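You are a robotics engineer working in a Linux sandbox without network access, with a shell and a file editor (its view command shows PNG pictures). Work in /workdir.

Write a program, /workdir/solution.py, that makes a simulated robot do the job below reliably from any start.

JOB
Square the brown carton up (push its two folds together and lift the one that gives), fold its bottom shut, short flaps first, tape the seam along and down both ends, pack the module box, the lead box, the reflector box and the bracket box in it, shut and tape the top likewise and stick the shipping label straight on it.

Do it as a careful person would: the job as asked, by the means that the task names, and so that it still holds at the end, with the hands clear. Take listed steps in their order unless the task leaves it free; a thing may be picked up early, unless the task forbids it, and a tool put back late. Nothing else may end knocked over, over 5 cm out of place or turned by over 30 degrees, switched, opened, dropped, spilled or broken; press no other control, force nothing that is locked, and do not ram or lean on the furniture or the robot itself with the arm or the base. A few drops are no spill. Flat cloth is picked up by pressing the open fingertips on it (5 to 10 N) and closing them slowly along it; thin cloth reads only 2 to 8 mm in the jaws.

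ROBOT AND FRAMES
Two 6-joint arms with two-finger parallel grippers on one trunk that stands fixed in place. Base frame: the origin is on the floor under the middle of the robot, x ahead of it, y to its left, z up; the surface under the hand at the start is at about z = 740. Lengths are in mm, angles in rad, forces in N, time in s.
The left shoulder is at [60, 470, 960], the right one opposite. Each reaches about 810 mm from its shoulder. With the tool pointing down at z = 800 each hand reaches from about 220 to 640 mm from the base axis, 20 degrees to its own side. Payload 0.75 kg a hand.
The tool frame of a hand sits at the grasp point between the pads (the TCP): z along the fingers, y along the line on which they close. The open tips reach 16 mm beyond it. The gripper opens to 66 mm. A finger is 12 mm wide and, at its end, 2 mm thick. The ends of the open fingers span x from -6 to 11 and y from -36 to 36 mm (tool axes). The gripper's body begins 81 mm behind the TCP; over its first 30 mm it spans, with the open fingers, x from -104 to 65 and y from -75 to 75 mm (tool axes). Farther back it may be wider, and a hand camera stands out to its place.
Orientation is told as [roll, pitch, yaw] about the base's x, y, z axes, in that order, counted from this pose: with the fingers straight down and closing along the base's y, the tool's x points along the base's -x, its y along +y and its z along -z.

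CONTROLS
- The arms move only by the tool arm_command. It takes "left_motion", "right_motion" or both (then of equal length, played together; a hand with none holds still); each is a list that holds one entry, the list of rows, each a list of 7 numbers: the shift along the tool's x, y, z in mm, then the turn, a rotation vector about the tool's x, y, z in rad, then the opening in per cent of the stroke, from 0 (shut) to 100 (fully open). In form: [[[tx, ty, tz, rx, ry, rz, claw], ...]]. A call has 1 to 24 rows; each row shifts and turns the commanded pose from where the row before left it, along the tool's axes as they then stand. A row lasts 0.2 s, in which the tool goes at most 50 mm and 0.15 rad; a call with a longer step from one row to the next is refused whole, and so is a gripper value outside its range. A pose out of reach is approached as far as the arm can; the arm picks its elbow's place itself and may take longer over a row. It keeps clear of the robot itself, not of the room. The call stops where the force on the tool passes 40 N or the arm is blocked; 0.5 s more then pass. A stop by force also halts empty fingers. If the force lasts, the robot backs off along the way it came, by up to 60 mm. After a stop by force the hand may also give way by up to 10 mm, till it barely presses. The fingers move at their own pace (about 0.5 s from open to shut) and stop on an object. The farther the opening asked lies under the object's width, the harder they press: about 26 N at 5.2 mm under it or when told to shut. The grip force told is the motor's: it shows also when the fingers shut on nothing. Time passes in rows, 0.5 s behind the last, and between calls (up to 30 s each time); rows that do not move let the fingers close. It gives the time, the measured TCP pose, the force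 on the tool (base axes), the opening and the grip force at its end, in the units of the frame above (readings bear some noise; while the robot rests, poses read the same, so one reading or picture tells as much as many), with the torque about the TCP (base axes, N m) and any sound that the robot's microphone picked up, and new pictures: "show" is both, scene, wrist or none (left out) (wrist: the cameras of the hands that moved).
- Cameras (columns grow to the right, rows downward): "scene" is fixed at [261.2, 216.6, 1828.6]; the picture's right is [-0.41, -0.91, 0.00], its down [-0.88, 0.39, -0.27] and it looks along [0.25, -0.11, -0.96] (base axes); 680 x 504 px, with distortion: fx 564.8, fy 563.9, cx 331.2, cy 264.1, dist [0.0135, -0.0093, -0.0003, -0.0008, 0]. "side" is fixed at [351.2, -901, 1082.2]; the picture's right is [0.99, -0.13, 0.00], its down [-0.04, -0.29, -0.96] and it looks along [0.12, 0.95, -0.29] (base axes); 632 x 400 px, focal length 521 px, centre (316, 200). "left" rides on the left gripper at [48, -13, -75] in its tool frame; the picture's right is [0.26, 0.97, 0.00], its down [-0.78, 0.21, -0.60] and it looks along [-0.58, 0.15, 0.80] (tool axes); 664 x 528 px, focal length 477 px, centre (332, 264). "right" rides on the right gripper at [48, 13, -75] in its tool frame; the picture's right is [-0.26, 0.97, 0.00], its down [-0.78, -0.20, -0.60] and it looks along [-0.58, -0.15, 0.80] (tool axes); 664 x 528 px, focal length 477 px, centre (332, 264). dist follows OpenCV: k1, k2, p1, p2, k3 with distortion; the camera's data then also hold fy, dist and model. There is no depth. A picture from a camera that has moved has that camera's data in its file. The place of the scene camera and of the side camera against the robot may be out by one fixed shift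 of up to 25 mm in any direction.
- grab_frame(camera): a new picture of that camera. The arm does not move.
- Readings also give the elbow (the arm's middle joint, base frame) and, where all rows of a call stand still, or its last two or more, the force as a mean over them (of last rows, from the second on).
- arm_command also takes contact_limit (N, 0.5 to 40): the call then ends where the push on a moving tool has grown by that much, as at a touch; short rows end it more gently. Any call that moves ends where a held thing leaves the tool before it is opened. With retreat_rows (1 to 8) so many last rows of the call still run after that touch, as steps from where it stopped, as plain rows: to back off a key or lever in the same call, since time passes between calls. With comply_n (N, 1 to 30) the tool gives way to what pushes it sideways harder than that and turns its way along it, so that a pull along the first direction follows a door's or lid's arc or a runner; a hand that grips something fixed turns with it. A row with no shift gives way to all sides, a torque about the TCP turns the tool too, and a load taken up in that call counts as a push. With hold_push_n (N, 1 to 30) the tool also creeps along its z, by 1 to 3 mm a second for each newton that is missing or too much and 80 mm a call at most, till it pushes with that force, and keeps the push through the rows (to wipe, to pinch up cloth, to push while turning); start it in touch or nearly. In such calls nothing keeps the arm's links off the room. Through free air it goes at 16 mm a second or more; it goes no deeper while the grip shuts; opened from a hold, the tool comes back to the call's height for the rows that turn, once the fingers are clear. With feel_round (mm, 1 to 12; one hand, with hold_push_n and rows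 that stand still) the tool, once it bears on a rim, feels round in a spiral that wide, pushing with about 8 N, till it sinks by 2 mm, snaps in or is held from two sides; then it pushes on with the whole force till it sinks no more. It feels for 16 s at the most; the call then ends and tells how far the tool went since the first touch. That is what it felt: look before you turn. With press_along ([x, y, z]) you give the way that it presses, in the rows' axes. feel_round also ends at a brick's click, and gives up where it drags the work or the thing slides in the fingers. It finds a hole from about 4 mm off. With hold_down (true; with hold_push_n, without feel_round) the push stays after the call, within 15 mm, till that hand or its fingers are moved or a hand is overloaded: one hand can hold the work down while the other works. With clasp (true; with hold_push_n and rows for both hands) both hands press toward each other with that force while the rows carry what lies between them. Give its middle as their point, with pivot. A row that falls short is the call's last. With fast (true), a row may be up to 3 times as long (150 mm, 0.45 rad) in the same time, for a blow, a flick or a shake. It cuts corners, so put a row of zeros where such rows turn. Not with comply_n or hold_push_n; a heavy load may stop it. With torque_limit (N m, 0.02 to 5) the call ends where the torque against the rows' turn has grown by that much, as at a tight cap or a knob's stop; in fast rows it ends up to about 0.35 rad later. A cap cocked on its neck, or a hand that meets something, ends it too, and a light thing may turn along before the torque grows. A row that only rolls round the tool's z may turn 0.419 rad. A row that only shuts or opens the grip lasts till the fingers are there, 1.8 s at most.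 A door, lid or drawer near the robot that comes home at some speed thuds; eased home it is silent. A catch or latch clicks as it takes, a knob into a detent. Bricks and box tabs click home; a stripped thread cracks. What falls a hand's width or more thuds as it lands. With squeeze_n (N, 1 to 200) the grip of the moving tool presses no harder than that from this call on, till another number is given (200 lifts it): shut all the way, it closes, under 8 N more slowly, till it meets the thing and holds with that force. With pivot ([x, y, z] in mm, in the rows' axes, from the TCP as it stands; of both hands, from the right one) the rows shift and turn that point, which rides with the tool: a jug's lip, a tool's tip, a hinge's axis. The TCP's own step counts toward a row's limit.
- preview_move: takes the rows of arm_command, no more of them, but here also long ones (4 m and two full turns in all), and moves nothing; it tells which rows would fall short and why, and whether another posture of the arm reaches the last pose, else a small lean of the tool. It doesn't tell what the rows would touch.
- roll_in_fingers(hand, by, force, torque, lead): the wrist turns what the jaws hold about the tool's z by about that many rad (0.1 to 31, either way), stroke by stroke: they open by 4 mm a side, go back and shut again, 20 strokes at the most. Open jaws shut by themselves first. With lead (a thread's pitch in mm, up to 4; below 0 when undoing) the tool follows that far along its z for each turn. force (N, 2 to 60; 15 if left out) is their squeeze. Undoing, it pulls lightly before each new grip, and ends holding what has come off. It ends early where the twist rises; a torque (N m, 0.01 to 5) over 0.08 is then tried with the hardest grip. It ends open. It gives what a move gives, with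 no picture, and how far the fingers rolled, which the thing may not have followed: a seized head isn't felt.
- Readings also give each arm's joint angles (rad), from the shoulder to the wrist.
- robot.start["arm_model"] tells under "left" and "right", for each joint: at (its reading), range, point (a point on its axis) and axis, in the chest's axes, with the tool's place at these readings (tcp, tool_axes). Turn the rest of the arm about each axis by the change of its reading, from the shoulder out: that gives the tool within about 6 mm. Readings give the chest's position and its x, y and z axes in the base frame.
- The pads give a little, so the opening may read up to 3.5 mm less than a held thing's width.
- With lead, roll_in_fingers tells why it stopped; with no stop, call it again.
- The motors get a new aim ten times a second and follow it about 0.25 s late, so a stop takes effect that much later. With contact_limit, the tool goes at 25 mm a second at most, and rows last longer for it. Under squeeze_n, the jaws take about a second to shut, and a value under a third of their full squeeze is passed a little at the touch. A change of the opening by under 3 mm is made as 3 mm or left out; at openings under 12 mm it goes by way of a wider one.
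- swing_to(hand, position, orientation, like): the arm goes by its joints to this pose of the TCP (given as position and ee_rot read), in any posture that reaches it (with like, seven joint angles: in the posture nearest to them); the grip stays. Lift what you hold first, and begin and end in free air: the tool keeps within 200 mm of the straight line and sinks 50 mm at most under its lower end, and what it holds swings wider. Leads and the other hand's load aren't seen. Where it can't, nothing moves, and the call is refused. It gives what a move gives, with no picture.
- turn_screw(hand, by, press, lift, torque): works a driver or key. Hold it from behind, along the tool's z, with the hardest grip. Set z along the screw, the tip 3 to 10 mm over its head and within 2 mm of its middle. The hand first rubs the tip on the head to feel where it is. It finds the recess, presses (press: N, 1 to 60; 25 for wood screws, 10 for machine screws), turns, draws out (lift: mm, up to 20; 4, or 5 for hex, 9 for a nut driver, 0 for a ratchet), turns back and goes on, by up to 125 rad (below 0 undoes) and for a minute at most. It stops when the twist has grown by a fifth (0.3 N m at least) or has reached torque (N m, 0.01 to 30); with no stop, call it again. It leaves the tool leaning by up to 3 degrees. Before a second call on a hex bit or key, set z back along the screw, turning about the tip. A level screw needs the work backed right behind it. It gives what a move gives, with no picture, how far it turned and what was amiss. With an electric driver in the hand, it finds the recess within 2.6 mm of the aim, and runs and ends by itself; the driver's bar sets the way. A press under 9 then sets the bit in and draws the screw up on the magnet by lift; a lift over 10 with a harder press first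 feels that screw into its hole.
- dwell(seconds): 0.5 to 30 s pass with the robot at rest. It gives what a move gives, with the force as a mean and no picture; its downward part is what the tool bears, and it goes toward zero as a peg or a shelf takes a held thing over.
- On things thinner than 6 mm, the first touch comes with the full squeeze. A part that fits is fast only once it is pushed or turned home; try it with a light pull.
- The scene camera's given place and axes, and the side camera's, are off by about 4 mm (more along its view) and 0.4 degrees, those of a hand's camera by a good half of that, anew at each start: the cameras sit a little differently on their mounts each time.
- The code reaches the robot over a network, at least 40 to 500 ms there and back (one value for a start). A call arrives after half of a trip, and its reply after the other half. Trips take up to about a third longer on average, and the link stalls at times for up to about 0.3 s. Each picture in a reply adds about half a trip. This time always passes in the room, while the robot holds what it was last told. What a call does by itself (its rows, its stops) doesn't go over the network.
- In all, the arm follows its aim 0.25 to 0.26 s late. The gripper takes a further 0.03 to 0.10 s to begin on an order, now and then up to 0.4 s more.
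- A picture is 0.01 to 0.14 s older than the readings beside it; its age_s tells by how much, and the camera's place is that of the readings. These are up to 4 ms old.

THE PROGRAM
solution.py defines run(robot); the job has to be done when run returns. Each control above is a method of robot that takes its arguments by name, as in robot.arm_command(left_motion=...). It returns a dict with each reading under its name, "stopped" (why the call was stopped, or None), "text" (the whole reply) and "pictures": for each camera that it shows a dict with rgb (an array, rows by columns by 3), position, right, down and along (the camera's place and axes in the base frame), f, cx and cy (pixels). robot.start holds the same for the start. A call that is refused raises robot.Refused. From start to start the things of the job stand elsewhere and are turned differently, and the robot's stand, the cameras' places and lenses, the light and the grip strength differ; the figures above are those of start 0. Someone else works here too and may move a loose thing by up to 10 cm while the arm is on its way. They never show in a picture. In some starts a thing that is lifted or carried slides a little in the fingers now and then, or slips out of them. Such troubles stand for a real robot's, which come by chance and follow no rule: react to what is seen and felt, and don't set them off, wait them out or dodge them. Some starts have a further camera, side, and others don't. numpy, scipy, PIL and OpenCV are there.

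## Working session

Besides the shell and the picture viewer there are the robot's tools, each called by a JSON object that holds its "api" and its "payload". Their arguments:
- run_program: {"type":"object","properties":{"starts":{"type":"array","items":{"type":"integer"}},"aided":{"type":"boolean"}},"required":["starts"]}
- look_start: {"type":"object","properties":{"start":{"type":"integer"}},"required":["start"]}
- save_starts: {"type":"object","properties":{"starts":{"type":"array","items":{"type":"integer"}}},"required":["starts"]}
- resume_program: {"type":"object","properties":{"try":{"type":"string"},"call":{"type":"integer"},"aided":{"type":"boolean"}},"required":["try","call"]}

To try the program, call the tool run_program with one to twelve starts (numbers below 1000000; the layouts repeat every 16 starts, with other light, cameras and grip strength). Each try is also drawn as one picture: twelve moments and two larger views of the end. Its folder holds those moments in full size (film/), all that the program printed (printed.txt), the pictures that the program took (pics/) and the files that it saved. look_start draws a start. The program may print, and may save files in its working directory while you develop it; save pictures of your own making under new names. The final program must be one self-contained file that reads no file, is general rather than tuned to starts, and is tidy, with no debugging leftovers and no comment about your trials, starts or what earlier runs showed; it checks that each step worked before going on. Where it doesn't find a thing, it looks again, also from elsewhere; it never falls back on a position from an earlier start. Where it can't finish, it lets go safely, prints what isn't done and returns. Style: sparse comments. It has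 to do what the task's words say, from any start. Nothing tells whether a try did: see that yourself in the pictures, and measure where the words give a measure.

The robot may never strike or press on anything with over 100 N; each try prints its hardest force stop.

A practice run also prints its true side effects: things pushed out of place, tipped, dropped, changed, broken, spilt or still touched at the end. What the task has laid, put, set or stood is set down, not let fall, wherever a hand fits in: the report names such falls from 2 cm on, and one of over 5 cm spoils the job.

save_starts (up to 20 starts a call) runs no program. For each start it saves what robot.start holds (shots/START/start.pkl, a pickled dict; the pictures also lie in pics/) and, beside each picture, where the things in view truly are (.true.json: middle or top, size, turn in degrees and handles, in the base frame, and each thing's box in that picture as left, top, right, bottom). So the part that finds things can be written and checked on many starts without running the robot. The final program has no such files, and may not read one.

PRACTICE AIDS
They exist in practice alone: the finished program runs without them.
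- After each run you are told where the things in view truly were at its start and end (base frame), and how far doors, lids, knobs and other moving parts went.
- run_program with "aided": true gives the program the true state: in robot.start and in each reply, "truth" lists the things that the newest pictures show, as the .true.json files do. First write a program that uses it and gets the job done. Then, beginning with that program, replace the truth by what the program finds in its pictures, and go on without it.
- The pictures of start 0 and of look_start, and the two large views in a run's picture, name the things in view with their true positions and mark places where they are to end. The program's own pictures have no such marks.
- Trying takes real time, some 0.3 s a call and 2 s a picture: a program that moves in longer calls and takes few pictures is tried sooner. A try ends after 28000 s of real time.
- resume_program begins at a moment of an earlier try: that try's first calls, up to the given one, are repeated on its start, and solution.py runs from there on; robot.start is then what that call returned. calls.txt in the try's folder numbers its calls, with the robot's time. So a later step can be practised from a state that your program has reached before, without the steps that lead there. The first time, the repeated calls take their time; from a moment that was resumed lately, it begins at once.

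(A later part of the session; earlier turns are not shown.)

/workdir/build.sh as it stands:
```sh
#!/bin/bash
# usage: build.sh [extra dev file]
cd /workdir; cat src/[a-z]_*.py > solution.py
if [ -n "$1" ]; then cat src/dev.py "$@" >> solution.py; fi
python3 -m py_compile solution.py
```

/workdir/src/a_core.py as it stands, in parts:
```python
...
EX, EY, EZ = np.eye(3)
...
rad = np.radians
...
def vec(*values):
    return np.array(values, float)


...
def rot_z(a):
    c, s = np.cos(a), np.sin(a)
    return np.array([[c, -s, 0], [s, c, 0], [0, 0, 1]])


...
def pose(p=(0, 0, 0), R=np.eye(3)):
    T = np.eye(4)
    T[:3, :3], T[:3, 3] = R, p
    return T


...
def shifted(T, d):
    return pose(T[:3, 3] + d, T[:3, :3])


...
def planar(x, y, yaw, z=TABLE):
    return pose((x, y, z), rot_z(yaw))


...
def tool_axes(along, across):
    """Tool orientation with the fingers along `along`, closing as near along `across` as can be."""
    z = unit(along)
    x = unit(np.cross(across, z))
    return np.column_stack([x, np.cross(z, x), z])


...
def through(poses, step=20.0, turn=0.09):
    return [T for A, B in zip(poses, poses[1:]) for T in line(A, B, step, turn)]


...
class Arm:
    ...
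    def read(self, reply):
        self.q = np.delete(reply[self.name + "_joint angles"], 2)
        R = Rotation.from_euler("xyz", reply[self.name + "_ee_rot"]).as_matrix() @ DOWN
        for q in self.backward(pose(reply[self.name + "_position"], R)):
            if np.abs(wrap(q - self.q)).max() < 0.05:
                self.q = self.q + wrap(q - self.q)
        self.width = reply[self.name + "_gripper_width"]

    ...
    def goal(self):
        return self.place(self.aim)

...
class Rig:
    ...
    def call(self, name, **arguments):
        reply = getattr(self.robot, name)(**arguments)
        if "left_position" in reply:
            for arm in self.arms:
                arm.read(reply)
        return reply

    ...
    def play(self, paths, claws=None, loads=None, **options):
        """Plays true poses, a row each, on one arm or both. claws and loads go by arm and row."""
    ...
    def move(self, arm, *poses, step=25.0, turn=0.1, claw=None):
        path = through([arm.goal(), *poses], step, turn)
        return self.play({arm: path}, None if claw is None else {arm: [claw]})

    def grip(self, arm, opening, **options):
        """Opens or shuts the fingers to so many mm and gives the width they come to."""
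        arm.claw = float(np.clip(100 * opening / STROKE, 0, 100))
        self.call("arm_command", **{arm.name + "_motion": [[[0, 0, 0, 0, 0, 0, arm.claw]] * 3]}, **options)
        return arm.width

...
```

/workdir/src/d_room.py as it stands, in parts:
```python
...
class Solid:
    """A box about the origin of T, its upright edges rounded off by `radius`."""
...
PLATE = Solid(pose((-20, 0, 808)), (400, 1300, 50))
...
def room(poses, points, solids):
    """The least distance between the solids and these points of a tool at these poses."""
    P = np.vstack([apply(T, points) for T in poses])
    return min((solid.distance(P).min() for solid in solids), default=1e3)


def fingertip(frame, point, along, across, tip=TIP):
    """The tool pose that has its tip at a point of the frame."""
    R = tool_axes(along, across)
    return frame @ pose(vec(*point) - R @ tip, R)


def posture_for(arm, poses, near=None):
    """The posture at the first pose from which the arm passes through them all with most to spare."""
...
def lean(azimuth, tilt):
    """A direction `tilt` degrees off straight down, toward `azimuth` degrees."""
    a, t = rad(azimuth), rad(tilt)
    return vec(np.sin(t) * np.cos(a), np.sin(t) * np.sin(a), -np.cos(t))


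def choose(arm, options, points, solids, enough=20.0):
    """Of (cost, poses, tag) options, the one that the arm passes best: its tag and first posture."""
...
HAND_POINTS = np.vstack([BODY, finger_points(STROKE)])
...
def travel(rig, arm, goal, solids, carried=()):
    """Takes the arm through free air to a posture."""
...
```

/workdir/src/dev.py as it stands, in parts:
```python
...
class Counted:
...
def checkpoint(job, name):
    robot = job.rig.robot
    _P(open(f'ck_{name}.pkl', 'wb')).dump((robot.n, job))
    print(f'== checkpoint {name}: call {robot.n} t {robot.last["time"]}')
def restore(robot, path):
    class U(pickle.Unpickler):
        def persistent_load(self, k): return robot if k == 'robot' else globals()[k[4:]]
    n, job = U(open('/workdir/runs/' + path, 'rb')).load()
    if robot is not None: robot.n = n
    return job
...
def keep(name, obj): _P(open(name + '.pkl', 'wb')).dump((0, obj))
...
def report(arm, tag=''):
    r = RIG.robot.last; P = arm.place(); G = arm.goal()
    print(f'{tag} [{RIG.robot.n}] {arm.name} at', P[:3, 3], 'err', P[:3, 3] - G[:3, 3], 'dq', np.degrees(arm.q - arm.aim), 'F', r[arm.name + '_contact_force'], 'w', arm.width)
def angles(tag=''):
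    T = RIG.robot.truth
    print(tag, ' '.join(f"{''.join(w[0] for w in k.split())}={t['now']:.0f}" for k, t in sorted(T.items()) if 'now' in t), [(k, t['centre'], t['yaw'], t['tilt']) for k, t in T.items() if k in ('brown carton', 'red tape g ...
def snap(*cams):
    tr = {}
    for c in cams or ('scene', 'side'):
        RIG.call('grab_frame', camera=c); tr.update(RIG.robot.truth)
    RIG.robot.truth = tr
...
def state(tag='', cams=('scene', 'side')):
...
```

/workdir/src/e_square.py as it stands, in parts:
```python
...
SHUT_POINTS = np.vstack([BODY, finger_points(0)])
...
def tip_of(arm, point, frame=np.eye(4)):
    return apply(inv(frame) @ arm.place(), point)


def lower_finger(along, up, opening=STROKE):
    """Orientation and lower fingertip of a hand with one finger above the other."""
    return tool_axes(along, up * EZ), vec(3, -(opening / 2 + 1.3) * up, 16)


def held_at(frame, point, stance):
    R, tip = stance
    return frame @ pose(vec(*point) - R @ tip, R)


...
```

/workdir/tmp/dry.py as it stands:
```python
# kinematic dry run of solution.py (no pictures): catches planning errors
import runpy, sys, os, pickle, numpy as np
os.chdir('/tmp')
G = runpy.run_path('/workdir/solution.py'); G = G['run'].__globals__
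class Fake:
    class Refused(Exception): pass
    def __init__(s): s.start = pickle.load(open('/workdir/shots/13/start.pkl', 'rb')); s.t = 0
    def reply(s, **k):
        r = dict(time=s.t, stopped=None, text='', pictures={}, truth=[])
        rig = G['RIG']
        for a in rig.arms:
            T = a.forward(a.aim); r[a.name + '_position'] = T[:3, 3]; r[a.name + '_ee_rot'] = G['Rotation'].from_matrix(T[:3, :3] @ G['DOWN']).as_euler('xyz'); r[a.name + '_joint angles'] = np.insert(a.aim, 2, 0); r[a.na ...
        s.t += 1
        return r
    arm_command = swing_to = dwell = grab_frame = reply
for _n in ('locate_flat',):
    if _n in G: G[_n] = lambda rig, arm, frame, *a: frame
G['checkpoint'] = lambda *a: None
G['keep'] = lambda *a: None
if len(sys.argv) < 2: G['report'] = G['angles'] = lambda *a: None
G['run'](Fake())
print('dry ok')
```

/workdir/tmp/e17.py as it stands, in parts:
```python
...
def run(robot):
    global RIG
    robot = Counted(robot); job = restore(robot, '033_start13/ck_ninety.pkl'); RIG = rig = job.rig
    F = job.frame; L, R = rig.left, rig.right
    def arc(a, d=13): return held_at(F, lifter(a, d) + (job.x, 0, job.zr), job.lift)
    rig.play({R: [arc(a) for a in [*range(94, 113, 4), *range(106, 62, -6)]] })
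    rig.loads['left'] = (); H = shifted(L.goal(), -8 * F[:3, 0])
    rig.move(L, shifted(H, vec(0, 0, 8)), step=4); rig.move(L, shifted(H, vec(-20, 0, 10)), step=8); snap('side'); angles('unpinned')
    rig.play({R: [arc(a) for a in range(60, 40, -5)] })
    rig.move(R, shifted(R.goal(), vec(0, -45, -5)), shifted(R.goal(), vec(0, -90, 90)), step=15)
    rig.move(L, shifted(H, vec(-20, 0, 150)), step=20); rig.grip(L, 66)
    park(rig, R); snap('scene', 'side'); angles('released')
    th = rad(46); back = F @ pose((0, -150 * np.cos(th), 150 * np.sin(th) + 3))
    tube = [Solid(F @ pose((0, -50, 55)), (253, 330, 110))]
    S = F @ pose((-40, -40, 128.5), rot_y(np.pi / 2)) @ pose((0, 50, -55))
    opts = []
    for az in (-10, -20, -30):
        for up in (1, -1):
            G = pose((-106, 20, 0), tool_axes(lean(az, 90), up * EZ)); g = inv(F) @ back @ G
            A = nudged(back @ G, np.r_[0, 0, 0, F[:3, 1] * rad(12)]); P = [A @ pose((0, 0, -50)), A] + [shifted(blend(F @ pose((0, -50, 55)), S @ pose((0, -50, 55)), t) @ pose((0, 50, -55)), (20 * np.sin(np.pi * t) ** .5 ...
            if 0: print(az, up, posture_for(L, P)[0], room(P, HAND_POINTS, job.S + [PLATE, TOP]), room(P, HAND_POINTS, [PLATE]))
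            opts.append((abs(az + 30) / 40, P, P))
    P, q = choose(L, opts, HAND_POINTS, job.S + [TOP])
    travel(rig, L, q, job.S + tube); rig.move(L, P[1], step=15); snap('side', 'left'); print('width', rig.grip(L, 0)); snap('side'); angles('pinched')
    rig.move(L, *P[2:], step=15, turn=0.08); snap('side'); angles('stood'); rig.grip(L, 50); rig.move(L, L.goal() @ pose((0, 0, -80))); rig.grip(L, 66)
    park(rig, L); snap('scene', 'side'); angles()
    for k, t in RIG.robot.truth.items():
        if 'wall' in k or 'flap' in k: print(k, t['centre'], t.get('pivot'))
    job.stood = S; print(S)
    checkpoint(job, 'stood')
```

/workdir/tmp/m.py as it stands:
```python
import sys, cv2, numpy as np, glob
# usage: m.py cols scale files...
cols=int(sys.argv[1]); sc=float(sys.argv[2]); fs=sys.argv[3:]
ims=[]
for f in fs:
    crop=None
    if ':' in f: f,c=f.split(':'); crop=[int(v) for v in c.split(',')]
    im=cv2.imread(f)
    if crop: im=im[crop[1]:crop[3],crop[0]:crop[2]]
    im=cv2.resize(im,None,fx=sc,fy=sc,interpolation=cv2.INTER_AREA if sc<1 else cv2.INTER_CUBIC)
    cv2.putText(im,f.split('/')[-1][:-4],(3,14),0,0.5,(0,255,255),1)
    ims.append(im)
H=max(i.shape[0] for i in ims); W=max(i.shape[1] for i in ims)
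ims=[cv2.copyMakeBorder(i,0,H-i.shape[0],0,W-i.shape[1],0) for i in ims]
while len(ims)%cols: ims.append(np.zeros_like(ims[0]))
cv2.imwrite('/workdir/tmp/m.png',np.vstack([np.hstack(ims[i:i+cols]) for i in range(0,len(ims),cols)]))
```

{"api": "resume_program", "payload": {"try": "030_start13", "call": 79, "aided": true}}

```text
start 13: the program ran to its end; ended at 170 s after 44 calls; force stops 0; side effects: none; picture: runs/040_start13/film.png
truly, at the start (base frame, mm): brown carton middle [425.0, 55.0, 742.0], turned -90.0 degrees; module box middle [305.0, 272.0, 758.0], turned -105.0 degrees; brown carton inside top [380.0, 55.0, 818.0], turned -90.0 degrees; lead box middle [445.0, 244.0, 755.0], turned 174.0 degrees; reflector box middle [401.0, 463.0, 751.0], turned 10.0 degrees; bracket box middle [419.0, -461.0, 756.0], turned 79.0 degrees; shipping label middle [555.0, 270.0, 815.0], turned -90.0 degrees; brown carton back bottom flap middle [336.0, -95.0, 751.0], turned to 0.0 degrees (shut 90.0, open 0.0); brown carton front bottom flap middle [336.0, 55.0, 742.0], turned to 0.0 degrees (shut 90.0, open 0.0); brown carton right bottom flap middle [340.0, -130.0, 744.0], turned to -0.0 degrees (shut 90.0, open 0.0); brown carton left bottom flap middle [340.0, 90.0, 748.0], turned to 0.0 degrees (shut 90.0, open 0.0); label feeder middle [581.0, 270.0, 777.0], turned -90.0 degrees; brown carton back wall middle [425.0, -95.0, 751.0], turned to 178.0 degrees (shut 90.0, open 0.0); brown carton right wall middle [425.0, -130.0, 744.0], turned to 2.0 degrees (shut 90.0, open 0.0); brown carton left wall middle [425.0, 90.0, 748.0], turned to 2.0 degrees (shut 90.0, open 0.0); brown carton back top flap middle [514.0, -95.0, 751.0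], turned to 0.0 degrees (shut 90.0, open 0.0)
truly, at the end (base frame, mm): module box middle [305.0, 272.0, 758.0], turned -105.0 degrees; brown carton inside top [421.0, 70.0, 819.0], turned -91.0 degrees; lead box middle [445.0, 244.0, 755.0], turned 174.0 degrees; reflector box middle [401.0, 463.0, 751.0], turned 10.0 degrees; bracket box middle [419.0, -461.0, 756.0], turned 79.0 degrees; shipping label middle [555.0, 270.0, 815.0], turned -90.0 degrees; brown carton front bottom flap middle [377.0, 70.0, 742.0], turned to -0.1 degrees (shut 90.0, open 0.0); brown carton left bottom flap middle [381.0, 105.0, 749.0], turned to -0.4 degrees (shut 90.0, open 0.0); brown carton back bottom flap middle [374.0, -80.0, 751.0], turned to 0.0 degrees (shut 90.0, open 0.0); brown carton left wall middle [466.0, 104.0, 748.0], turned to 2.0 degrees (shut 90.0, open 0.0); brown carton right bottom flap middle [378.0, -115.0, 744.0], turned to 0.0 degrees (shut 90.0, open 0.0); brown carton back wall middle [463.0, -81.0, 751.0], turned to 178.0 degrees (shut 90.0, open 0.0); brown carton right wall middle [462.0, -116.0, 744.0], turned to 2.0 degrees (shut 90.0, open 0.0); brown carton front top flap middle [554.0, 67.0, 742.0], turned to 0.0 degrees (shut 90.0, open 0.0); brown carton left top flap middle [551.0, 103.0, 748.0], turned to 0.0 degrees (shut 90.0, open 0.0); brown carton back top flap middle [552.0, -82.0, 751.0], turned to 0.0 degrees (shut 90.0, open 0.0)
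truly, parts that move: brown carton back bottom flap turns from 90 (shut) to 0 (open) degrees: 0 at the start, 0 to 0 on the way, 0 at the end; brown carton front bottom flap turns from 90 (shut) to 0 (open) degrees: 0 at the start, -0.1 to 0.1 on the way, -0.1 at the end; brown carton right bottom flap turns from 90 (shut) to 0 (open) degrees: -0 at the start, -0 to -0 on the way, 0 at the end; brown carton left bottom flap turns from 90 (shut) to 0 (open) degrees: 0 at the start, -0.4 to 0.5 on the way, -0.4 at the end; brown carton back wall turns from 90 (shut) to 0 (open) degrees: 178 at the start, 178 to 178 on the way, 178 at the end; brown carton right wall turns from 90 (shut) to 0 (open) degrees: 2 at the start, 2 to 2 on the way, 2 at the end; brown carton left wall turns from 90 (shut) to 0 (open) degrees: 2 at the start, 2 to 2 on the way, 2 at the end; brown carton back top flap turns from 90 (shut) to 0 (open) degrees: 0 at the start, 0 to 0 on the way, 0 at the end
30 -124 5 [-123.8  -25.6    2.1] [88] mid [460.3  -5.2 746.3] axis [100   0   0] yaw -0 th 2 bb=0 bt=0 fb=-0 ft=0 lb=0 lt=0 rb=0
30 -124 8 [-124.   -25.     2.2] [93] mid [460.7  -5.4 746.3] axis [100  -1   0] yaw -0 th 2 bb=0 bt=0 fb=-0 ft=0 lb=0 lt=0 rb=0
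30 -124 11 [-122.5  -25.5    2.1] [98] mid [462.8  -6.1 746.3] axis [100  -1   0] yaw -0 th 2 bb=0 bt=0 fb=-0 ft=0 lb=0 lt=0 rb=0
30 -124 14 [-124.5  -25.7    2.1] [103] mid [462.7  -6.  746.3] axis [100  -1   0] yaw -0 th 2 bb=0 bt=0 fb=-0 ft=0 lb=0 lt=0 rb=0
45 -123 5 [-122.1  -26.2    2.3] [108] mid [463.5  -6.5 746.3] axis [100  -1   0] yaw -1 th 2 bb=0 bt=0 fb=-0 ft=0 lb=0 lt=0 rb=0
45 -123 8 [-123.   -27.1    2. ] [113] mid [463.5  -6.5 746.3] axis [100  -1   0] yaw -1 th 2 bb=0 bt=0 fb=-0 ft=0 lb=0 lt=0 rb=0
45 -123 11 [-122.7  -27.1    1.7] [118] mid [463.8  -6.4 746.3] axis [100  -1   0] yaw -1 th 2 bb=0 bt=0 fb=-0 ft=0 lb=-0 lt=0 rb=0
   #121 arm_command: left hand out of reach, approached as far as the arm can: row 1 (row 1: the arm would meet the robot's body; short by 4.0 mm and 0.0 rad)
45 -123 14 [-122.4  -27.3    1.9] [123] mid [464.2  -6.  746.3] axis [100  -2   0] yaw -1 th 2 bb=0 bt=0 fb=-0 ft=0 lb=-0 lt=0 rb=0
```

```bash
cd /workdir && cat > tmp/e19.py <<'E'
class J:
    def solids(self): return self.S
def lifter(a, d=13):
    t, s = rad(a), rad(max(a, 42))
    return vec(0, -110 - 150 * np.cos(t) + d * np.cos(s), max(0, 150 * np.sin(t) - d * np.sin(s)))
def run(robot):
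    global RIG
    robot = Counted(robot); job = restore(robot, '033_start13/ck_one.pkl'); RIG = rig = job.rig
    F = job.frame; L, R = rig.left, rig.right; zl = job.zl
    def st(t): return lower_finger(lean(0, t), 1, 0)[0], vec(3, -2.25, 16)
    def arc(a, d=13): return held_at(F, lifter(a, d) + (job.x, 0, job.zr), job.lift)
    def tip(): return tip_of(L, job.pin[1], F)
    rig.play({R: [arc(a) for a in range(16, 25, 1)]}); state(f'24 {tip()}', ('side',))
    rig.loads['left'] = [(9 * EZ, job.pin[1])]
    rig.move(L, held_at(F, (-122, -24, zl + 2), st(47)), step=2, turn=0.03); state(f'rolled {tip()}', ('side',))
    rig.play({R: [arc(a) for a in range(26, 113, 3)]}); state(f'112 {tip()}', ('side',))
    rig.play({R: [arc(a) for a in range(106, 62, -6)]})
    rig.loads['left'] = (); H = L.goal()
    rig.move(L, shifted(H, vec(0, 0, 8)), step=4); state(f'up {tip()}', ('side',)); rig.move(L, shifted(H, vec(-15, 0, 14)), step=8); state(f'unpinned {tip()}', ('side',))
    keep('x', 0); checkpoint(job, 'unpinned')
E
./build.sh tmp/e19.py
```

```text
(no output)
```

{"api": "resume_program", "payload": {"try": "033_start13", "call": 100, "aided": true}}

```text
start 13: the program ran to its end; ended at 149 s after 12 calls; force stops 0; side effects: wp carton right bottom is still touched; picture: runs/041_start13/film.png
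truly, at the start (base frame, mm): brown carton middle [425.0, 55.0, 742.0], turned -90.0 degrees; module box middle [305.0, 272.0, 758.0], turned -105.0 degrees; brown carton inside top [380.0, 55.0, 818.0], turned -90.0 degrees; lead box middle [445.0, 244.0, 755.0], turned 174.0 degrees; reflector box middle [401.0, 463.0, 751.0], turned 10.0 degrees; bracket box middle [419.0, -461.0, 756.0], turned 79.0 degrees; shipping label middle [555.0, 270.0, 815.0], turned -90.0 degrees; brown carton back bottom flap middle [336.0, -95.0, 751.0], turned to 0.0 degrees (shut 90.0, open 0.0); brown carton front bottom flap middle [336.0, 55.0, 742.0], turned to 0.0 degrees (shut 90.0, open 0.0); brown carton right bottom flap middle [340.0, -130.0, 744.0], turned to -0.0 degrees (shut 90.0, open 0.0); brown carton left bottom flap middle [340.0, 90.0, 748.0], turned to 0.0 degrees (shut 90.0, open 0.0); label feeder middle [581.0, 270.0, 777.0], turned -90.0 degrees; brown carton back wall middle [425.0, -95.0, 751.0], turned to 178.0 degrees (shut 90.0, open 0.0); brown carton right wall middle [425.0, -130.0, 744.0], turned to 2.0 degrees (shut 90.0, open 0.0); brown carton left wall middle [425.0, 90.0, 748.0], turned to 2.0 degrees (shut 90.0, open 0.0); brown carton back top flap middle [514.0, -95.0, 751.0], turned to 0.0 degrees (shut 90.0, open 0.0)
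truly, at the end (base frame, mm): brown carton middle [462.0, 71.0, 742.0], turned -90.0 degrees; module box middle [305.0, 272.0, 758.0], turned -105.0 degrees; lead box middle [445.0, 244.0, 755.0], turned 174.0 degrees; reflector box middle [401.0, 463.0, 751.0], turned 10.0 degrees; bracket box middle [419.0, -461.0, 756.0], turned 79.0 degrees; shipping label middle [555.0, 270.0, 815.0], turned -90.0 degrees; brown carton front bottom flap middle [374.0, 70.0, 742.0], turned to -0.1 degrees (shut 90.0, open 0.0); brown carton right bottom flap middle [378.0, -72.0, 811.0], turned to 2.3 degrees (shut 90.0, open 0.0); brown carton back bottom flap middle [374.0, 7.0, 882.0], turned to -1.3 degrees (shut 90.0, open 0.0); brown carton left bottom flap middle [377.0, 150.0, 812.0], turned to 0.4 degrees (shut 90.0, open 0.0); brown carton right wall middle [463.0, -73.0, 811.0], turned to 64.8 degrees (shut 90.0, open 0.0); brown carton back wall middle [463.0, 7.0, 881.0], turned to 115.2 degrees (shut 90.0, open 0.0); brown carton left wall middle [462.0, 151.0, 812.0], turned to 64.8 degrees (shut 90.0, open 0.0); brown carton right top flap middle [548.0, -72.0, 811.0], turned to 0.3 degrees (shut 90.0, open 0.0); brown carton back top flap middle [552.0, 8.0, 881.0], turned to 0.0 degrees (shut 90.0, open 0.0); brown carton front top flap middle [551.0, 71.0, 743.0], turned to 1.3 degrees (shut 90.0, open 0.0)
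truly, parts that move: brown carton back bottom flap turns from 90 (shut) to 0 (open) degrees: 0 at the start, -1.9 to 0 on the way, -1.3 at the end; brown carton front bottom flap turns from 90 (shut) to 0 (open) degrees: 0 at the start, -3.5 to 0.1 on the way, -0.1 at the end; brown carton right bottom flap turns from 90 (shut) to 0 (open) degrees: -0 at the start, -0 to 6.9 on the way, 2.3 at the end; brown carton left bottom flap turns from 90 (shut) to 0 (open) degrees: 0 at the start, 0 to 0.4 on the way, 0.4 at the end; brown carton back wall turns from 90 (shut) to 0 (open) degrees: 178 at the start, 70.5 to 178 on the way, 115.2 at the end; brown carton right wall turns from 90 (shut) to 0 (open) degrees: 2 at the start, 2 to 109.5 on the way, 64.8 at the end; brown carton left wall turns from 90 (shut) to 0 (open) degrees: 2 at the start, 2 to 109.5 on the way, 64.8 at the end; brown carton back top flap turns from 90 (shut) to 0 (open) degrees: 0 at the start, 0 to 0 on the way, 0 at the end
24 [-121.9  -25.5    5.4] [102] mid [462.6  -4.2 766.9] axis [100   1   0] yaw 0 th 10 bb=-0 fb=-4 lb=0 rb=1 rt=-0
rolled [-122.   -23.6    1.9] [104] mid [463.6   0.9 772.4] axis [100   1  -1] yaw 0 th 22 bb=-2 fb=-2 lb=0 rb=3 rt=0
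112 [-122.   -23.3    1.8] [107] mid [462.8  95.6 814.5] axis [100   1   0] yaw 0 th 110 bb=-1 bt=0 fb=-1 lb=0 rb=7 rt=0
up [-123.8  -20.6    4.8] [110] mid [462.6  39.3 811.8] axis [100   1   0] yaw 0 th 65 bb=-1 bt=0 fb=-0 lb=0 rb=2 rt=0
unpinned [-135.5  -22.    11.6] [112] mid [462.5  39.2 811.5] axis [100   1   0] yaw 0 th 65 bb=-1 bt=0 fb=-0 lb=0 rb=2 rt=0
== checkpoint unpinned: call 112 t 149.3
```

```bash
cd /workdir
python3 - <<'E'
s=open('/workdir/tmp/e17.py').read()
s=s.replace("033_start13/ck_ninety.pkl","041_start13/ck_unpinned.pkl")
a=s.index("    rig.play({R: [arc(a) for a in [*range(94"); b=s.index("    rig.play({R: [arc(a) for a in range(60")
s=s[:a]+s[b:]
s=s.replace("rig.move(L, shifted(H, vec(-20, 0, 150)), step=20)","rig.move(L, shifted(L.goal(), vec(-12, 0, 20)), shifted(L.goal(), vec(-12, 0, 150)), step=20)")
s=s.replace("snap('scene', 'side'); angles('released')","state('released')").replace("snap('side'); angles('pinched')","state('pinched')").replace("snap('side'); angles('stood')","state('stood')").replace("snap('scene', 'side'); angles()","state()")
a=s.index("    for k, t in RIG"); b=s.index("    job.stood")
s=s[:a]+s[b:].replace("; print(S)","")
open('/workdir/tmp/e17.py','w').write(s)
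E
./build.sh tmp/e17.py
```

```text
(no output)
```

{"api": "resume_program", "payload": {"try": "041_start13", "call": 112, "aided": true}}

```text
start 13: the program ran to its end; ended at 183 s after 25 calls; force stops 0; side effects: none; picture: runs/042_start13/film.png
truly, at the start (base frame, mm): brown carton middle [425.0, 55.0, 742.0], turned -90.0 degrees; module box middle [305.0, 272.0, 758.0], turned -105.0 degrees; brown carton inside top [380.0, 55.0, 818.0], turned -90.0 degrees; lead box middle [445.0, 244.0, 755.0], turned 174.0 degrees; reflector box middle [401.0, 463.0, 751.0], turned 10.0 degrees; bracket box middle [419.0, -461.0, 756.0], turned 79.0 degrees; shipping label middle [555.0, 270.0, 815.0], turned -90.0 degrees; brown carton back bottom flap middle [336.0, -95.0, 751.0], turned to 0.0 degrees (shut 90.0, open 0.0); brown carton front bottom flap middle [336.0, 55.0, 742.0], turned to 0.0 degrees (shut 90.0, open 0.0); brown carton right bottom flap middle [340.0, -130.0, 744.0], turned to -0.0 degrees (shut 90.0, open 0.0); brown carton left bottom flap middle [340.0, 90.0, 748.0], turned to 0.0 degrees (shut 90.0, open 0.0); label feeder middle [581.0, 270.0, 777.0], turned -90.0 degrees; brown carton back wall middle [425.0, -95.0, 751.0], turned to 178.0 degrees (shut 90.0, open 0.0); brown carton right wall middle [425.0, -130.0, 744.0], turned to 2.0 degrees (shut 90.0, open 0.0); brown carton left wall middle [425.0, 90.0, 748.0], turned to 2.0 degrees (shut 90.0, open 0.0); brown carton back top flap middle [514.0, -95.0, 751.0], turned to 0.0 degrees (shut 90.0, open 0.0)
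truly, at the end (base frame, mm): brown carton middle [346.0, 57.0, 866.0], turned -91.0 degrees; module box middle [305.0, 272.0, 758.0], turned -105.0 degrees; brown carton inside top [423.0, 56.0, 911.0], turned -91.0 degrees; lead box middle [445.0, 244.0, 755.0], turned 174.0 degrees; reflector box middle [401.0, 463.0, 751.0], turned 10.0 degrees; bracket box middle [419.0, -461.0, 756.0], turned 79.0 degrees; shipping label middle [555.0, 270.0, 815.0], turned -90.0 degrees
truly, parts that move: brown carton back bottom flap turns from 90 (shut) to 0 (open) degrees: 0 at the start, -7.2 to 0.7 on the way, 0.6 at the end; brown carton front bottom flap turns from 90 (shut) to 0 (open) degrees: 0 at the start, -3.5 to 0.3 on the way, 0.3 at the end; brown carton right bottom flap turns from 90 (shut) to 0 (open) degrees: -0 at the start, -0 to 6.9 on the way, 1 at the end; brown carton left bottom flap turns from 90 (shut) to 0 (open) degrees: 0 at the start, 0 to 0.4 on the way, 0.4 at the end; brown carton back wall turns from 90 (shut) to 0 (open) degrees: 178 at the start, 70.5 to 178 on the way, 122.1 at the end; brown carton right wall turns from 90 (shut) to 0 (open) degrees: 2 at the start, 2 to 109.5 on the way, 57.9 at the end; brown carton left wall turns from 90 (shut) to 0 (open) degrees: 2 at the start, 2 to 109.5 on the way, 57.9 at the end; brown carton back top flap turns from 90 (shut) to 0 (open) degrees: 0 at the start, 0 to 0.1 on the way, 0.1 at the end
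released [119] mid [462.6  20.2 798.9] axis [100   1   0] yaw 0 th 47 bb=-1 bt=0 fb=-0 lb=0 lt=0 rb=1
width 2.5
pinched [127] mid [460.1  23.3 792. ] axis [100  -2  -4] yaw -1 th 37 bb=-7 bt=0 fb=0 lb=0 rb=1 rt=0
stood [131] mid [411.   17.8 867.9] axis [   0   -1 -100] yaw -1 th 58 bb=1 bt=0 fb=0 lb=0 rb=1 rt=0
 unseen 
== checkpoint stood: call 137 t 182.6
```

```bash
cd /workdir && ls runs/042_start13/pics | grep png | tr '\n' ' '; python3 tmp/m.py 2 1 $(ls runs/042_start13/pics/*side.png | sed -n '4p;5p;6p') $(ls runs/042_start13/pics/*scene.png | tail -1 | sed 's/$/:24,80,656,480/')
```

```text
141_side.png 148_scene.png 149_side.png 153_side.png 154_left.png 156_scene.png 157_side.png 160_scene.png 161_side.png 166_scene.png 167_side.png 
```

View /workdir/tmp/m.png

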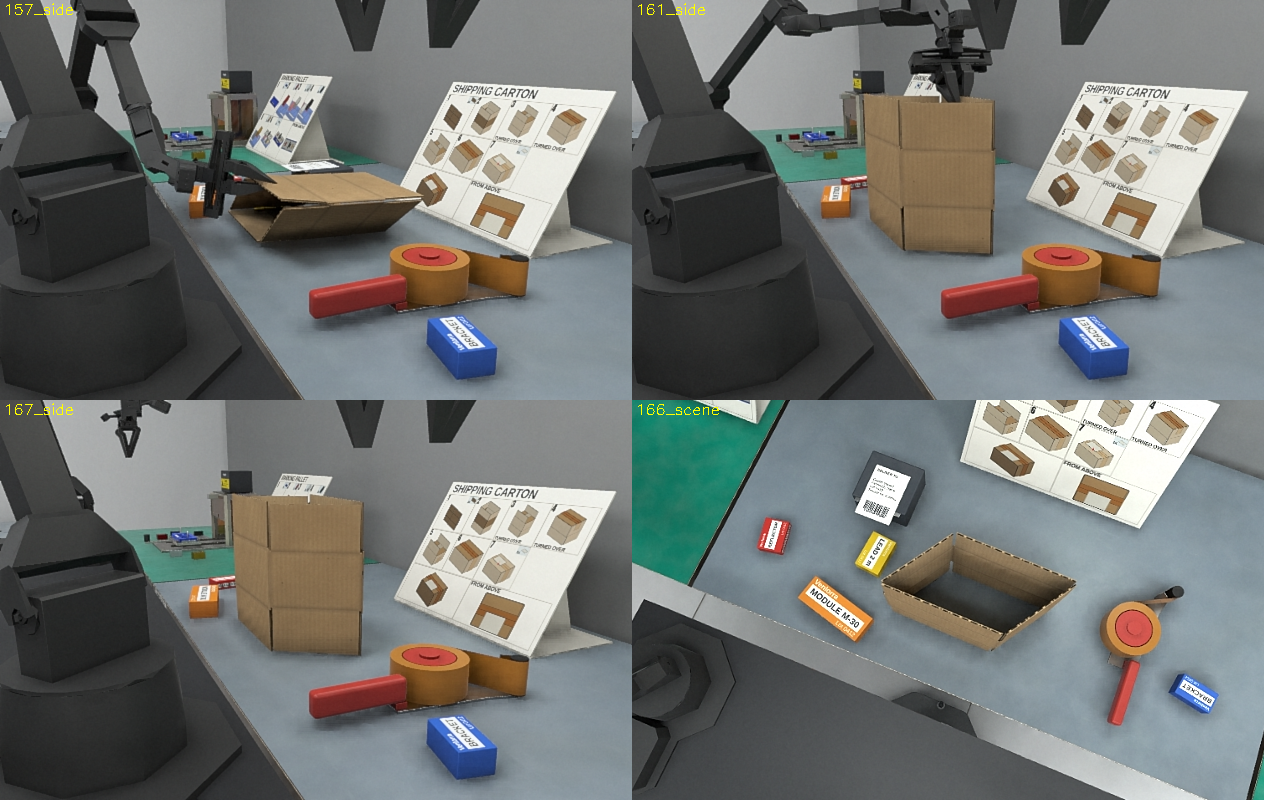

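```bash
cd /workdir
cat > tmp/e20.py <<'E'
class J:
    def solids(self): return self.S
def corner_pose(centre, psi, th, side, out, w=40, z=160, tilt=65):
    t = rad(th); A = vec(-75 * np.sin(t), 110 + 75 * np.cos(t), 0); az = th / 2 - 90
    b = vec(np.cos(rad(az)), np.sin(rad(az)), 0)
    p = A + b * (w / 2 / np.tan(t / 2) - 3.4 / np.sin(t / 2) - 2.5 - out) + z * EZ
    U = planar(*centre, rad(psi) + (0 if side > 0 else np.pi))
    return fingertip(U, p, lean(az, tilt), np.cross(b, EZ))
def run(robot):
    global RIG
    robot = Counted(robot); job = restore(robot, '042_start13/ck_stood.pkl'); RIG = rig = job.rig
    L, R = rig.left, rig.right
    c0 = vec(411, 18) + job.off[:2]; c1 = vec(430, 0)
    def where(th): return c0 + (c1 - c0) * np.clip((th - 58) / 40, 0, 1), np.interp(th, [58, 152], [-1, -60])
    tube = [Solid(planar(*c0, 0) @ pose((0, 0, 127)), (140, 310, 254))]
    for arm in rig.arms:
        P = [corner_pose(*where(58), 58, arm.side, 50)] + [corner_pose(*where(t), t, arm.side, 0) for t in range(58, 160, 10)]
        print(P[0][:3, 0], posture_for(arm, P), room(P, HAND_POINTS, job.S + [PLATE]))
        rig.grip(arm, 40); travel(rig, arm, posture_for(arm, P)[1], job.S + tube)
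    def go(path): rig.play({a: through([a.goal()] + [corner_pose(c, psi, t, a.side, out) for c, psi, t, out in path], 99, 9) for a in rig.arms})
    go([(*where(58), 58, o) for o in range(42, -1, -7)]); state('touch')
    go([(*where(t), t, 0) for t in range(62, 143, 4)]); state('142')
    top = 142
    for nxt in (150, 156, None):
        psi = where(top)[1]
        go([(c1, psi + (top - t) * 0.6, t, 0) for t in range(top, 75, -6)] + [(c1, psi + (top - 76) * 0.6, 76, 15)]); state('rest'); rig.call('dwell', seconds=10); C, th = state('rest 10s')
        if nxt:
            go([(c1, psi + (top - t) * 0.6, t, 0) for t in range(76, nxt + 1, 4)] + [(c1, psi + (top - nxt) * 0.6, nxt, 0)]); state(f'{nxt}'); top = nxt
    checkpoint(job, 'square')
E
./build.sh tmp/e20.py; sed -i "s/G\['checkpoint'\] = lambda \*a: None/G['checkpoint'] = lambda *a: None\nG['state'] = lambda *a: (np.eye(4), 90)/" tmp/dry.py; python3 tmp/dry.py
```

```text
[ 0.2 -0.4  0.9] (np.float64(0.49215709812991904), array([0.5, 0.1, 2.6, 2.3, 0.7, 0.4])) 60.02939327599487
[-0.2  0.4  0.9] (np.float64(0.3772098391358095), array([0.3, 0.8, 1.2, 1. , 1.6, 1.1])) 50.000935739112265
dry ok
```

{"api": "resume_program", "payload": {"try": "042_start13", "call": 137, "aided": true}}

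```text
start 13: the program ran to its end; ended at 257 s after 37 calls; force stops 0; side effects: none; picture: runs/043_start13/film.png
truly, at the start (base frame, mm): brown carton middle [425.0, 55.0, 742.0], turned -90.0 degrees; module box middle [305.0, 272.0, 758.0], turned -105.0 degrees; brown carton inside top [380.0, 55.0, 818.0], turned -90.0 degrees; lead box middle [445.0, 244.0, 755.0], turned 174.0 degrees; reflector box middle [401.0, 463.0, 751.0], turned 10.0 degrees; bracket box middle [419.0, -461.0, 756.0], turned 79.0 degrees; shipping label middle [555.0, 270.0, 815.0], turned -90.0 degrees; brown carton back bottom flap middle [336.0, -95.0, 751.0], turned to 0.0 degrees (shut 90.0, open 0.0); brown carton front bottom flap middle [336.0, 55.0, 742.0], turned to 0.0 degrees (shut 90.0, open 0.0); brown carton right bottom flap middle [340.0, -130.0, 744.0], turned to -0.0 degrees (shut 90.0, open 0.0); brown carton left bottom flap middle [340.0, 90.0, 748.0], turned to 0.0 degrees (shut 90.0, open 0.0); label feeder middle [581.0, 270.0, 777.0], turned -90.0 degrees; brown carton back wall middle [425.0, -95.0, 751.0], turned to 178.0 degrees (shut 90.0, open 0.0); brown carton right wall middle [425.0, -130.0, 744.0], turned to 2.0 degrees (shut 90.0, open 0.0); brown carton left wall middle [425.0, 90.0, 748.0], turned to 2.0 degrees (shut 90.0, open 0.0); brown carton back top flap middle [514.0, -95.0, 751.0], turned to 0.0 degrees (shut 90.0, open 0.0)
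truly, at the end (base frame, mm): brown carton middle [412.0, 69.0, 866.0], turned -161.0 degrees; module box middle [305.0, 272.0, 758.0], turned -105.0 degrees; brown carton inside top [437.0, -4.0, 911.0], turned -161.0 degrees; lead box middle [445.0, 244.0, 755.0], turned 174.0 degrees; reflector box middle [401.0, 463.0, 751.0], turned 10.0 degrees; bracket box middle [419.0, -461.0, 756.0], turned 79.0 degrees; shipping label middle [555.0, 270.0, 815.0], turned -90.0 degrees; brown carton front bottom flap middle [412.0, 69.0, 955.0], turned to 0.3 degrees (shut 90.0, open 0.0); brown carton back wall middle [493.0, -61.0, 866.0], turned to 76.9 degrees (shut 90.0, open 0.0); brown carton back bottom flap middle [493.0, -61.0, 955.0], turned to 0.6 degrees (shut 90.0, open 0.0); brown carton front top flap middle [412.0, 69.0, 778.0], turned to -0.2 degrees (shut 90.0, open 0.0); brown carton back top flap middle [493.0, -61.0, 778.0], turned to 1.2 degrees (shut 90.0, open 0.0); brown carton right wall middle [347.0, -33.0, 866.0], turned to 103.1 degrees (shut 90.0, open 0.0); brown carton right bottom flap middle [347.0, -33.0, 951.0], turned to 0.9 degrees (shut 90.0, open 0.0); red tape gun middle [454.0, -310.0, 769.0], turned 0.0 degrees; brown carton left wall middle [558.0, 41.0, 866.0], turned to 103.1 degrees (shut 90.0, open 0.0)
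truly, parts that move: brown carton back bottom flap turns from 90 (shut) to 0 (open) degrees: 0 at the start, -7.2 to 0.7 on the way, 0.6 at the end; brown carton front bottom flap turns from 90 (shut) to 0 (open) degrees: 0 at the start, -0.1 to 0.3 on the way, 0.3 at the end; brown carton right bottom flap turns from 90 (shut) to 0 (open) degrees: -0 at the start, -0 to 2.3 on the way, 0.9 at the end; brown carton left bottom flap turns from 90 (shut) to 0 (open) degrees: 0 at the start, 0 to 0.4 on the way, 0.4 at the end; brown carton back wall turns from 90 (shut) to 0 (open) degrees: 178 at the start, 45 to 178 on the way, 76.9 at the end; brown carton right wall turns from 90 (shut) to 0 (open) degrees: 2 at the start, 2 to 135 on the way, 103.1 at the end; brown carton left wall turns from 90 (shut) to 0 (open) degrees: 2 at the start, 2 to 135 on the way, 103.1 at the end; brown carton back top flap turns from 90 (shut) to 0 (open) degrees: 0 at the start, 0 to 1.6 on the way, 1.2 at the end
[ 0.2 -0.4  0.9] (np.float64(0.49215709812991904), array([0.5, 0.1, 2.6, 2.3, 0.7, 0.4])) 60.02939327599487
[-0.2  0.4  0.9] (np.float64(0.3772098391358095), array([0.3, 0.8, 1.2, 1. , 1.6, 1.1])) 50.000935739112265
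touch [147] mid [411.   17.5 866.3] axis [   0    0 -100] yaw -1 th 58 bb=1 fb=0 lb=0 lt=-1 rb=1 rt=0
142 [150] mid [435.   -4.5 866.3] axis [   0    0 -100] yaw -55 th 135 bb=1 fb=0 lb=0 lt=-1 rb=1 rt=0
rest [153] mid [434.   -1.3 866.3] axis [   0    0 -100] yaw -35 th 98 bb=1 fb=0 ft=1 lb=0 rb=1 rt=0
rest 10s [156] mid [434.1  -1.2 866.3] axis [   0    0 -100] yaw -36 th 98 bb=1 bt=1 fb=0 lb=0 rb=1 rt=0
150 [159] mid [449.   -4.  866.3] axis [   0    0 -100] yaw -82 th 135 bb=1 bt=2 fb=0 ft=-0 lb=0 rb=1
rest [162] mid [448.5   4.7 866.3] axis [   0    0 -100] yaw -65 th 101 bb=1 bt=1 fb=0 ft=1 lb=0 rb=1
rest 10s [165] mid [448.5   4.7 866.3] axis [   0    0 -100] yaw -65 th 101 bb=1 bt=1 fb=0 ft=1 lb=0 rb=1
156 [168] mid [462.5 -11.  866.3] axis [   0    0 -100] yaw -106 th 135 bb=1 bt=1 fb=0 ft=1 lb=0 rb=1
rest [171] mid [452.5   4.  866.3] axis [   0    0 -100] yaw -71 th 103 bb=1 bt=1 fb=0 ft=-0 rb=1
rest 10s [174] mid [452.5   4.  866.3] axis [   0    0 -100] yaw -71 th 103 bb=1 bt=1 fb=0 ft=-0 rb=1
== checkpoint square: call 174 t 256.4
```

```bash
cd /workdir
cat > tmp/e21.py <<'E'
class J:
    def solids(self): return self.S
def corner_pose(centre, psi, th, side, out, w=40, z=160, tilt=65):
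    t = rad(th); A = vec(-75 * np.sin(t), 110 + 75 * np.cos(t), 0); az = th / 2 - 90
    b = vec(np.cos(rad(az)), np.sin(rad(az)), 0)
    p = A + b * (w / 2 / np.tan(t / 2) - 3.4 / np.sin(t / 2) - 2.5 - out) + z * EZ
    U = planar(*centre, rad(psi) + (0 if side > 0 else np.pi))
    return fingertip(U, p, lean(az, tilt), np.cross(b, EZ))
def flap_pose(U, side, a, out=0, r=56, tilt=32, up=1, half=111.7, z=173):
    t = rad(a); p = vec(0, half - r * np.sin(t) + (1.7 + out) * np.cos(t), z + r * np.cos(t) + (1.7 + out) * np.sin(t))
    R = tool_axes(lean(-90, tilt), up * EY)
    return held_at(U @ pose(R=rot_z(0 if side > 0 else np.pi)), p, (R, vec(3, 0, 16) + R.T @ vec(0, -np.cos(t), -np.sin(t)) * (0, 2.2, 0)))
def run(robot):
    global RIG
    robot = Counted(robot); job = restore(robot, '042_start13/ck_stood.pkl'); RIG = rig = job.rig
    L, R = rig.left, rig.right
    c0 = vec(411, 18) + job.off[:2]; c1 = vec(400, 0)
    def where(th): return c0 + (c1 - c0) * np.clip((th - 58) / 40, 0, 1), np.interp(th, [58, 127], [-1, -30])
    tube = [Solid(planar(*c0, 0) @ pose((0, 0, 127)), (140, 310, 254))]
    for arm in rig.arms:
        P = [corner_pose(*where(58), 58, arm.side, 50)] + [corner_pose(*where(t), t, arm.side, 0) for t in range(58, 130, 10)]
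        rig.grip(arm, 40); travel(rig, arm, posture_for(arm, P)[1], job.S + tube)
    def go(path): rig.play({a: through([a.goal()] + [corner_pose(c, psi, t, a.side, out) for c, psi, t, out in path], 99, 9) for a in rig.arms})
    go([(*where(58), 58, o) for o in range(42, -1, -7)])
    go([(*where(t), t, 0) for t in np.linspace(61, 128, 20)] + [(c1, -30, 128, 0)] * 2); state('128', ('side',))
    go([(c1, -30 + (128 - t) * 0.2, t, 0) for t in range(124, 83, -4)] + [(c1, -21, 84, 20)]); C, th = state('rest')
    U = job.U = planar(*(C[:2, 3] + job.off[:2]), np.arctan2(-C[0, 1], C[1, 1]))
    tube = [Solid(U @ pose((0, 0, 127)), (160, 230, 254))]
    go([(c1, -21, 84, 50)])
    ups = {}
    for arm in rig.arms:
        ups[arm], q = choose(arm, [(0, [flap_pose(U, arm.side, 0, 25, up=up)] + [flap_pose(U, arm.side, a, up=up) for a in range(0, 121, 15)], up) for up in (1, -1)], SHUT_POINTS, job.S)
        rig.grip(arm, 0); travel(rig, arm, q, job.S + tube)
    job.ups = [ups[L], ups[R]]
    checkpoint(job, 'square')
    def fold(path): rig.play({a: [flap_pose(U, a.side, t, out, up=ups[a]) for t, out in path] for a in rig.arms})
    fold([(0, o) for o in (18, 12, 6, 2, 0)] + [(t, 0) for t in range(4, 46, 4)]); state('45', ('side',)); report(L); report(R)
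    at = 45
    for top in (90, 115):
        fold([(t, 0) for t in range(at, top + 1, 5)]); state(f'{top}', ('side', 'scene')); report(L); report(R)
        at = top - 70; fold([(t, 0) for t in range(top, at, -7)]); state('rest', ('side',)); rig.call('dwell', seconds=20); state('rest 20', ('side',))
E
./build.sh tmp/e21.py; sed -i "s/G\['state'\] = lambda \*a: (np.eye(4), 90)/G['state'] = lambda *a: (G['planar'](400, 0, -.4), 90)/" tmp/dry.py; python3 tmp/dry.py
```

```text
dry ok
```

{"api": "resume_program", "payload": {"try": "042_start13", "call": 137, "aided": true}}

```text
start 13: the program ran to its end; ended at 280 s after 39 calls; force stops 0; side effects: none; picture: runs/044_start13/film.png
truly, at the start (base frame, mm): brown carton middle [425.0, 55.0, 742.0], turned -90.0 degrees; module box middle [305.0, 272.0, 758.0], turned -105.0 degrees; brown carton inside top [380.0, 55.0, 818.0], turned -90.0 degrees; lead box middle [445.0, 244.0, 755.0], turned 174.0 degrees; reflector box middle [401.0, 463.0, 751.0], turned 10.0 degrees; bracket box middle [419.0, -461.0, 756.0], turned 79.0 degrees; shipping label middle [555.0, 270.0, 815.0], turned -90.0 degrees; brown carton back bottom flap middle [336.0, -95.0, 751.0], turned to 0.0 degrees (shut 90.0, open 0.0); brown carton front bottom flap middle [336.0, 55.0, 742.0], turned to 0.0 degrees (shut 90.0, open 0.0); brown carton right bottom flap middle [340.0, -130.0, 744.0], turned to -0.0 degrees (shut 90.0, open 0.0); brown carton left bottom flap middle [340.0, 90.0, 748.0], turned to 0.0 degrees (shut 90.0, open 0.0); label feeder middle [581.0, 270.0, 777.0], turned -90.0 degrees; brown carton back wall middle [425.0, -95.0, 751.0], turned to 178.0 degrees (shut 90.0, open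 0.0); brown carton right wall middle [425.0, -130.0, 744.0], turned to 2.0 degrees (shut 90.0, open 0.0); brown carton left wall middle [425.0, 90.0, 748.0], turned to 2.0 degrees (shut 90.0, open 0.0); brown carton back top flap middle [514.0, -95.0, 751.0], turned to 0.0 degrees (shut 90.0, open 0.0)
truly, at the end (base frame, mm): brown carton middle [330.0, 35.0, 866.0], turned -112.0 degrees; module box middle [305.0, 272.0, 758.0], turned -105.0 degrees; brown carton inside top [402.0, 6.0, 911.0], turned -112.0 degrees; lead box middle [445.0, 244.0, 755.0], turned 174.0 degrees; reflector box middle [401.0, 463.0, 751.0], turned 10.0 degrees; bracket box middle [419.0, -461.0, 756.0], turned 79.0 degrees; shipping label middle [555.0, 270.0, 815.0], turned -90.0 degrees; brown carton right bottom flap middle [372.0, -71.0, 933.0], turned to 58.4 degrees (shut 90.0, open 0.0); brown carton left bottom flap middle [429.0, 78.0, 934.0], turned to 56.7 degrees (shut 90.0, open 0.0); brown carton right wall middle [359.0, -101.0, 866.0], turned to 87.4 degrees (shut 90.0, open 0.0); brown carton back bottom flap middle [471.0, -29.0, 955.0], turned to -1.5 degrees (shut 90.0, open 0.0); brown carton left wall middle [442.0, 107.0, 866.0], turned to 87.4 degrees (shut 90.0, open 0.0); brown carton front bottom flap middle [329.0, 35.0, 955.0], turned to -1.5 degrees (shut 90.0, open 0.0); brown carton back wall middle [470.0, -29.0, 866.0], turned to 92.6 degrees (shut 90.0, open 0.0); brown carton right top flap middle [359.0, -101.0, 782.0], turned to 0.3 degrees (shut 90.0, open 0.0); brown carton front top flap middle [331.0, 34.0, 778.0], turned to 1.2 degrees (shut 90.0, open 0.0)
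truly, parts that move: brown carton back bottom flap turns from 90 (shut) to 0 (open) degrees: 0 at the start, -1.5 to 0.6 on the way, -1.5 at the end; brown carton front bottom flap turns from 90 (shut) to 0 (open) degrees: 0 at the start, -1.5 to 0.3 on the way, -1.5 at the end; brown carton right bottom flap turns from 90 (shut) to 0 (open) degrees: -0 at the start, -0 to 112.7 on the way, 58.4 at the end; brown carton left bottom flap turns from 90 (shut) to 0 (open) degrees: 0 at the start, 0 to 108.9 on the way, 56.7 at the end; brown carton back wall turns from 90 (shut) to 0 (open) degrees: 178 at the start, 52.9 to 178 on the way, 92.6 at the end; brown carton right wall turns from 90 (shut) to 0 (open) degrees: 2 at the start, 2 to 127.1 on the way, 87.4 at the end; brown carton left wall turns from 90 (shut) to 0 (open) degrees: 2 at the start, 2 to 127.1 on the way, 87.4 at the end; brown carton back top flap turns from 90 (shut) to 0 (open) degrees: 0 at the start, 0 to 1.1 on the way, 0.8 at the end
128 [147] mid [401.5  -3.  866.3] axis [   0    0 -100] yaw -31 th 127 bb=1 fb=0 lb=0 lt=-1 rb=1 rt=0
rest [150] mid [400.5   0.  866.3] axis [   0    0 -100] yaw -23 th 90 bb=1 fb=0 lb=0 lt=-1 rb=1 rt=0
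== checkpoint square: call 160 t 221.2
45 [162] mid [401.1   2.  866.4] axis [   0    0 -100] yaw -22 th 86 bb=0 fb=0 lb=39 lt=-1 rb=43 rt=0
 [162] left at [439.7  83.7 970.1] err [5.4 6.  2.3] dq [-0.7 -0.5  0.2 -0.6 -0.2  0.1] F [2.8, 1.9, 6.1] w 0.0
 [162] right at [365.7 -75.5 966.8] err [ 1.5 -2.7 -0.9] dq [-0.2  0.  -0.1 -0.7  0.4  0.4] F [-7.2, -11.4, -0.1] w 0.0
90 [165] mid [401.    2.7 866.3] axis [   0    0 -100] yaw -22 th 87 bb=-2 bt=1 fb=-2 lb=84 lt=-1 rb=84 rt=0
 [165] left at [430.4  62.8 934.6] err [3.9 3.2 5.7] dq [-0.6 -0.6 -0.   0.2  0.1  0. ] F [3.9, 1.9, 8.2] w 0.0
 [165] right at [373.4 -54.7 936.3] err [ 1.5 -0.2  7.4] dq [-0.2 -0.8  0.1  0.2 -0.3 -0.4] F [0.0, -1.3, 9.5] w 0.0
rest [167] mid [399.8   3.  866.4] axis [   0    0 -100] yaw -22 th 87 bb=-2 bt=1 fb=-2 ft=1 lb=43 rb=43 rt=0
rest 20 [169] mid [399.8   3.  866.4] axis [   0    0 -100] yaw -22 th 87 bb=-2 bt=1 fb=-2 ft=1 lb=43 rb=43 rt=0
115 [172] mid [400.2   3.2 866.3] axis [   0    0 -100] yaw -22 th 87 bb=-2 bt=1 fb=-2 lb=109 rb=113 rt=0
 [172] left at [427.8  61.4 909.2] err [-0.3 -1.8  3.8] dq [ 0.1 -0.2 -0.3  0.2  0.2  0.1] F [1.9, -1.6, 5.5] w 0.0
 [172] right at [370.6 -56.6 910. ] err [0.2 1.6 4.6] dq [ 0.1 -0.5  0.1  0.2 -0.4 -0.1] F [1.1, 3.2, 5.9] w 0.0
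rest [174] mid [400.2   2.9 866.4] axis [   0    0 -100] yaw -22 th 87 bb=-2 bt=1 fb=-2 ft=1 lb=57 rb=58 rt=0
rest 20 [176] mid [400.2   2.9 866.4] axis [   0    0 -100] yaw -22 th 87 bb=-2 bt=1 fb=-2 ft=1 lb=57 rb=58 rt=0
```

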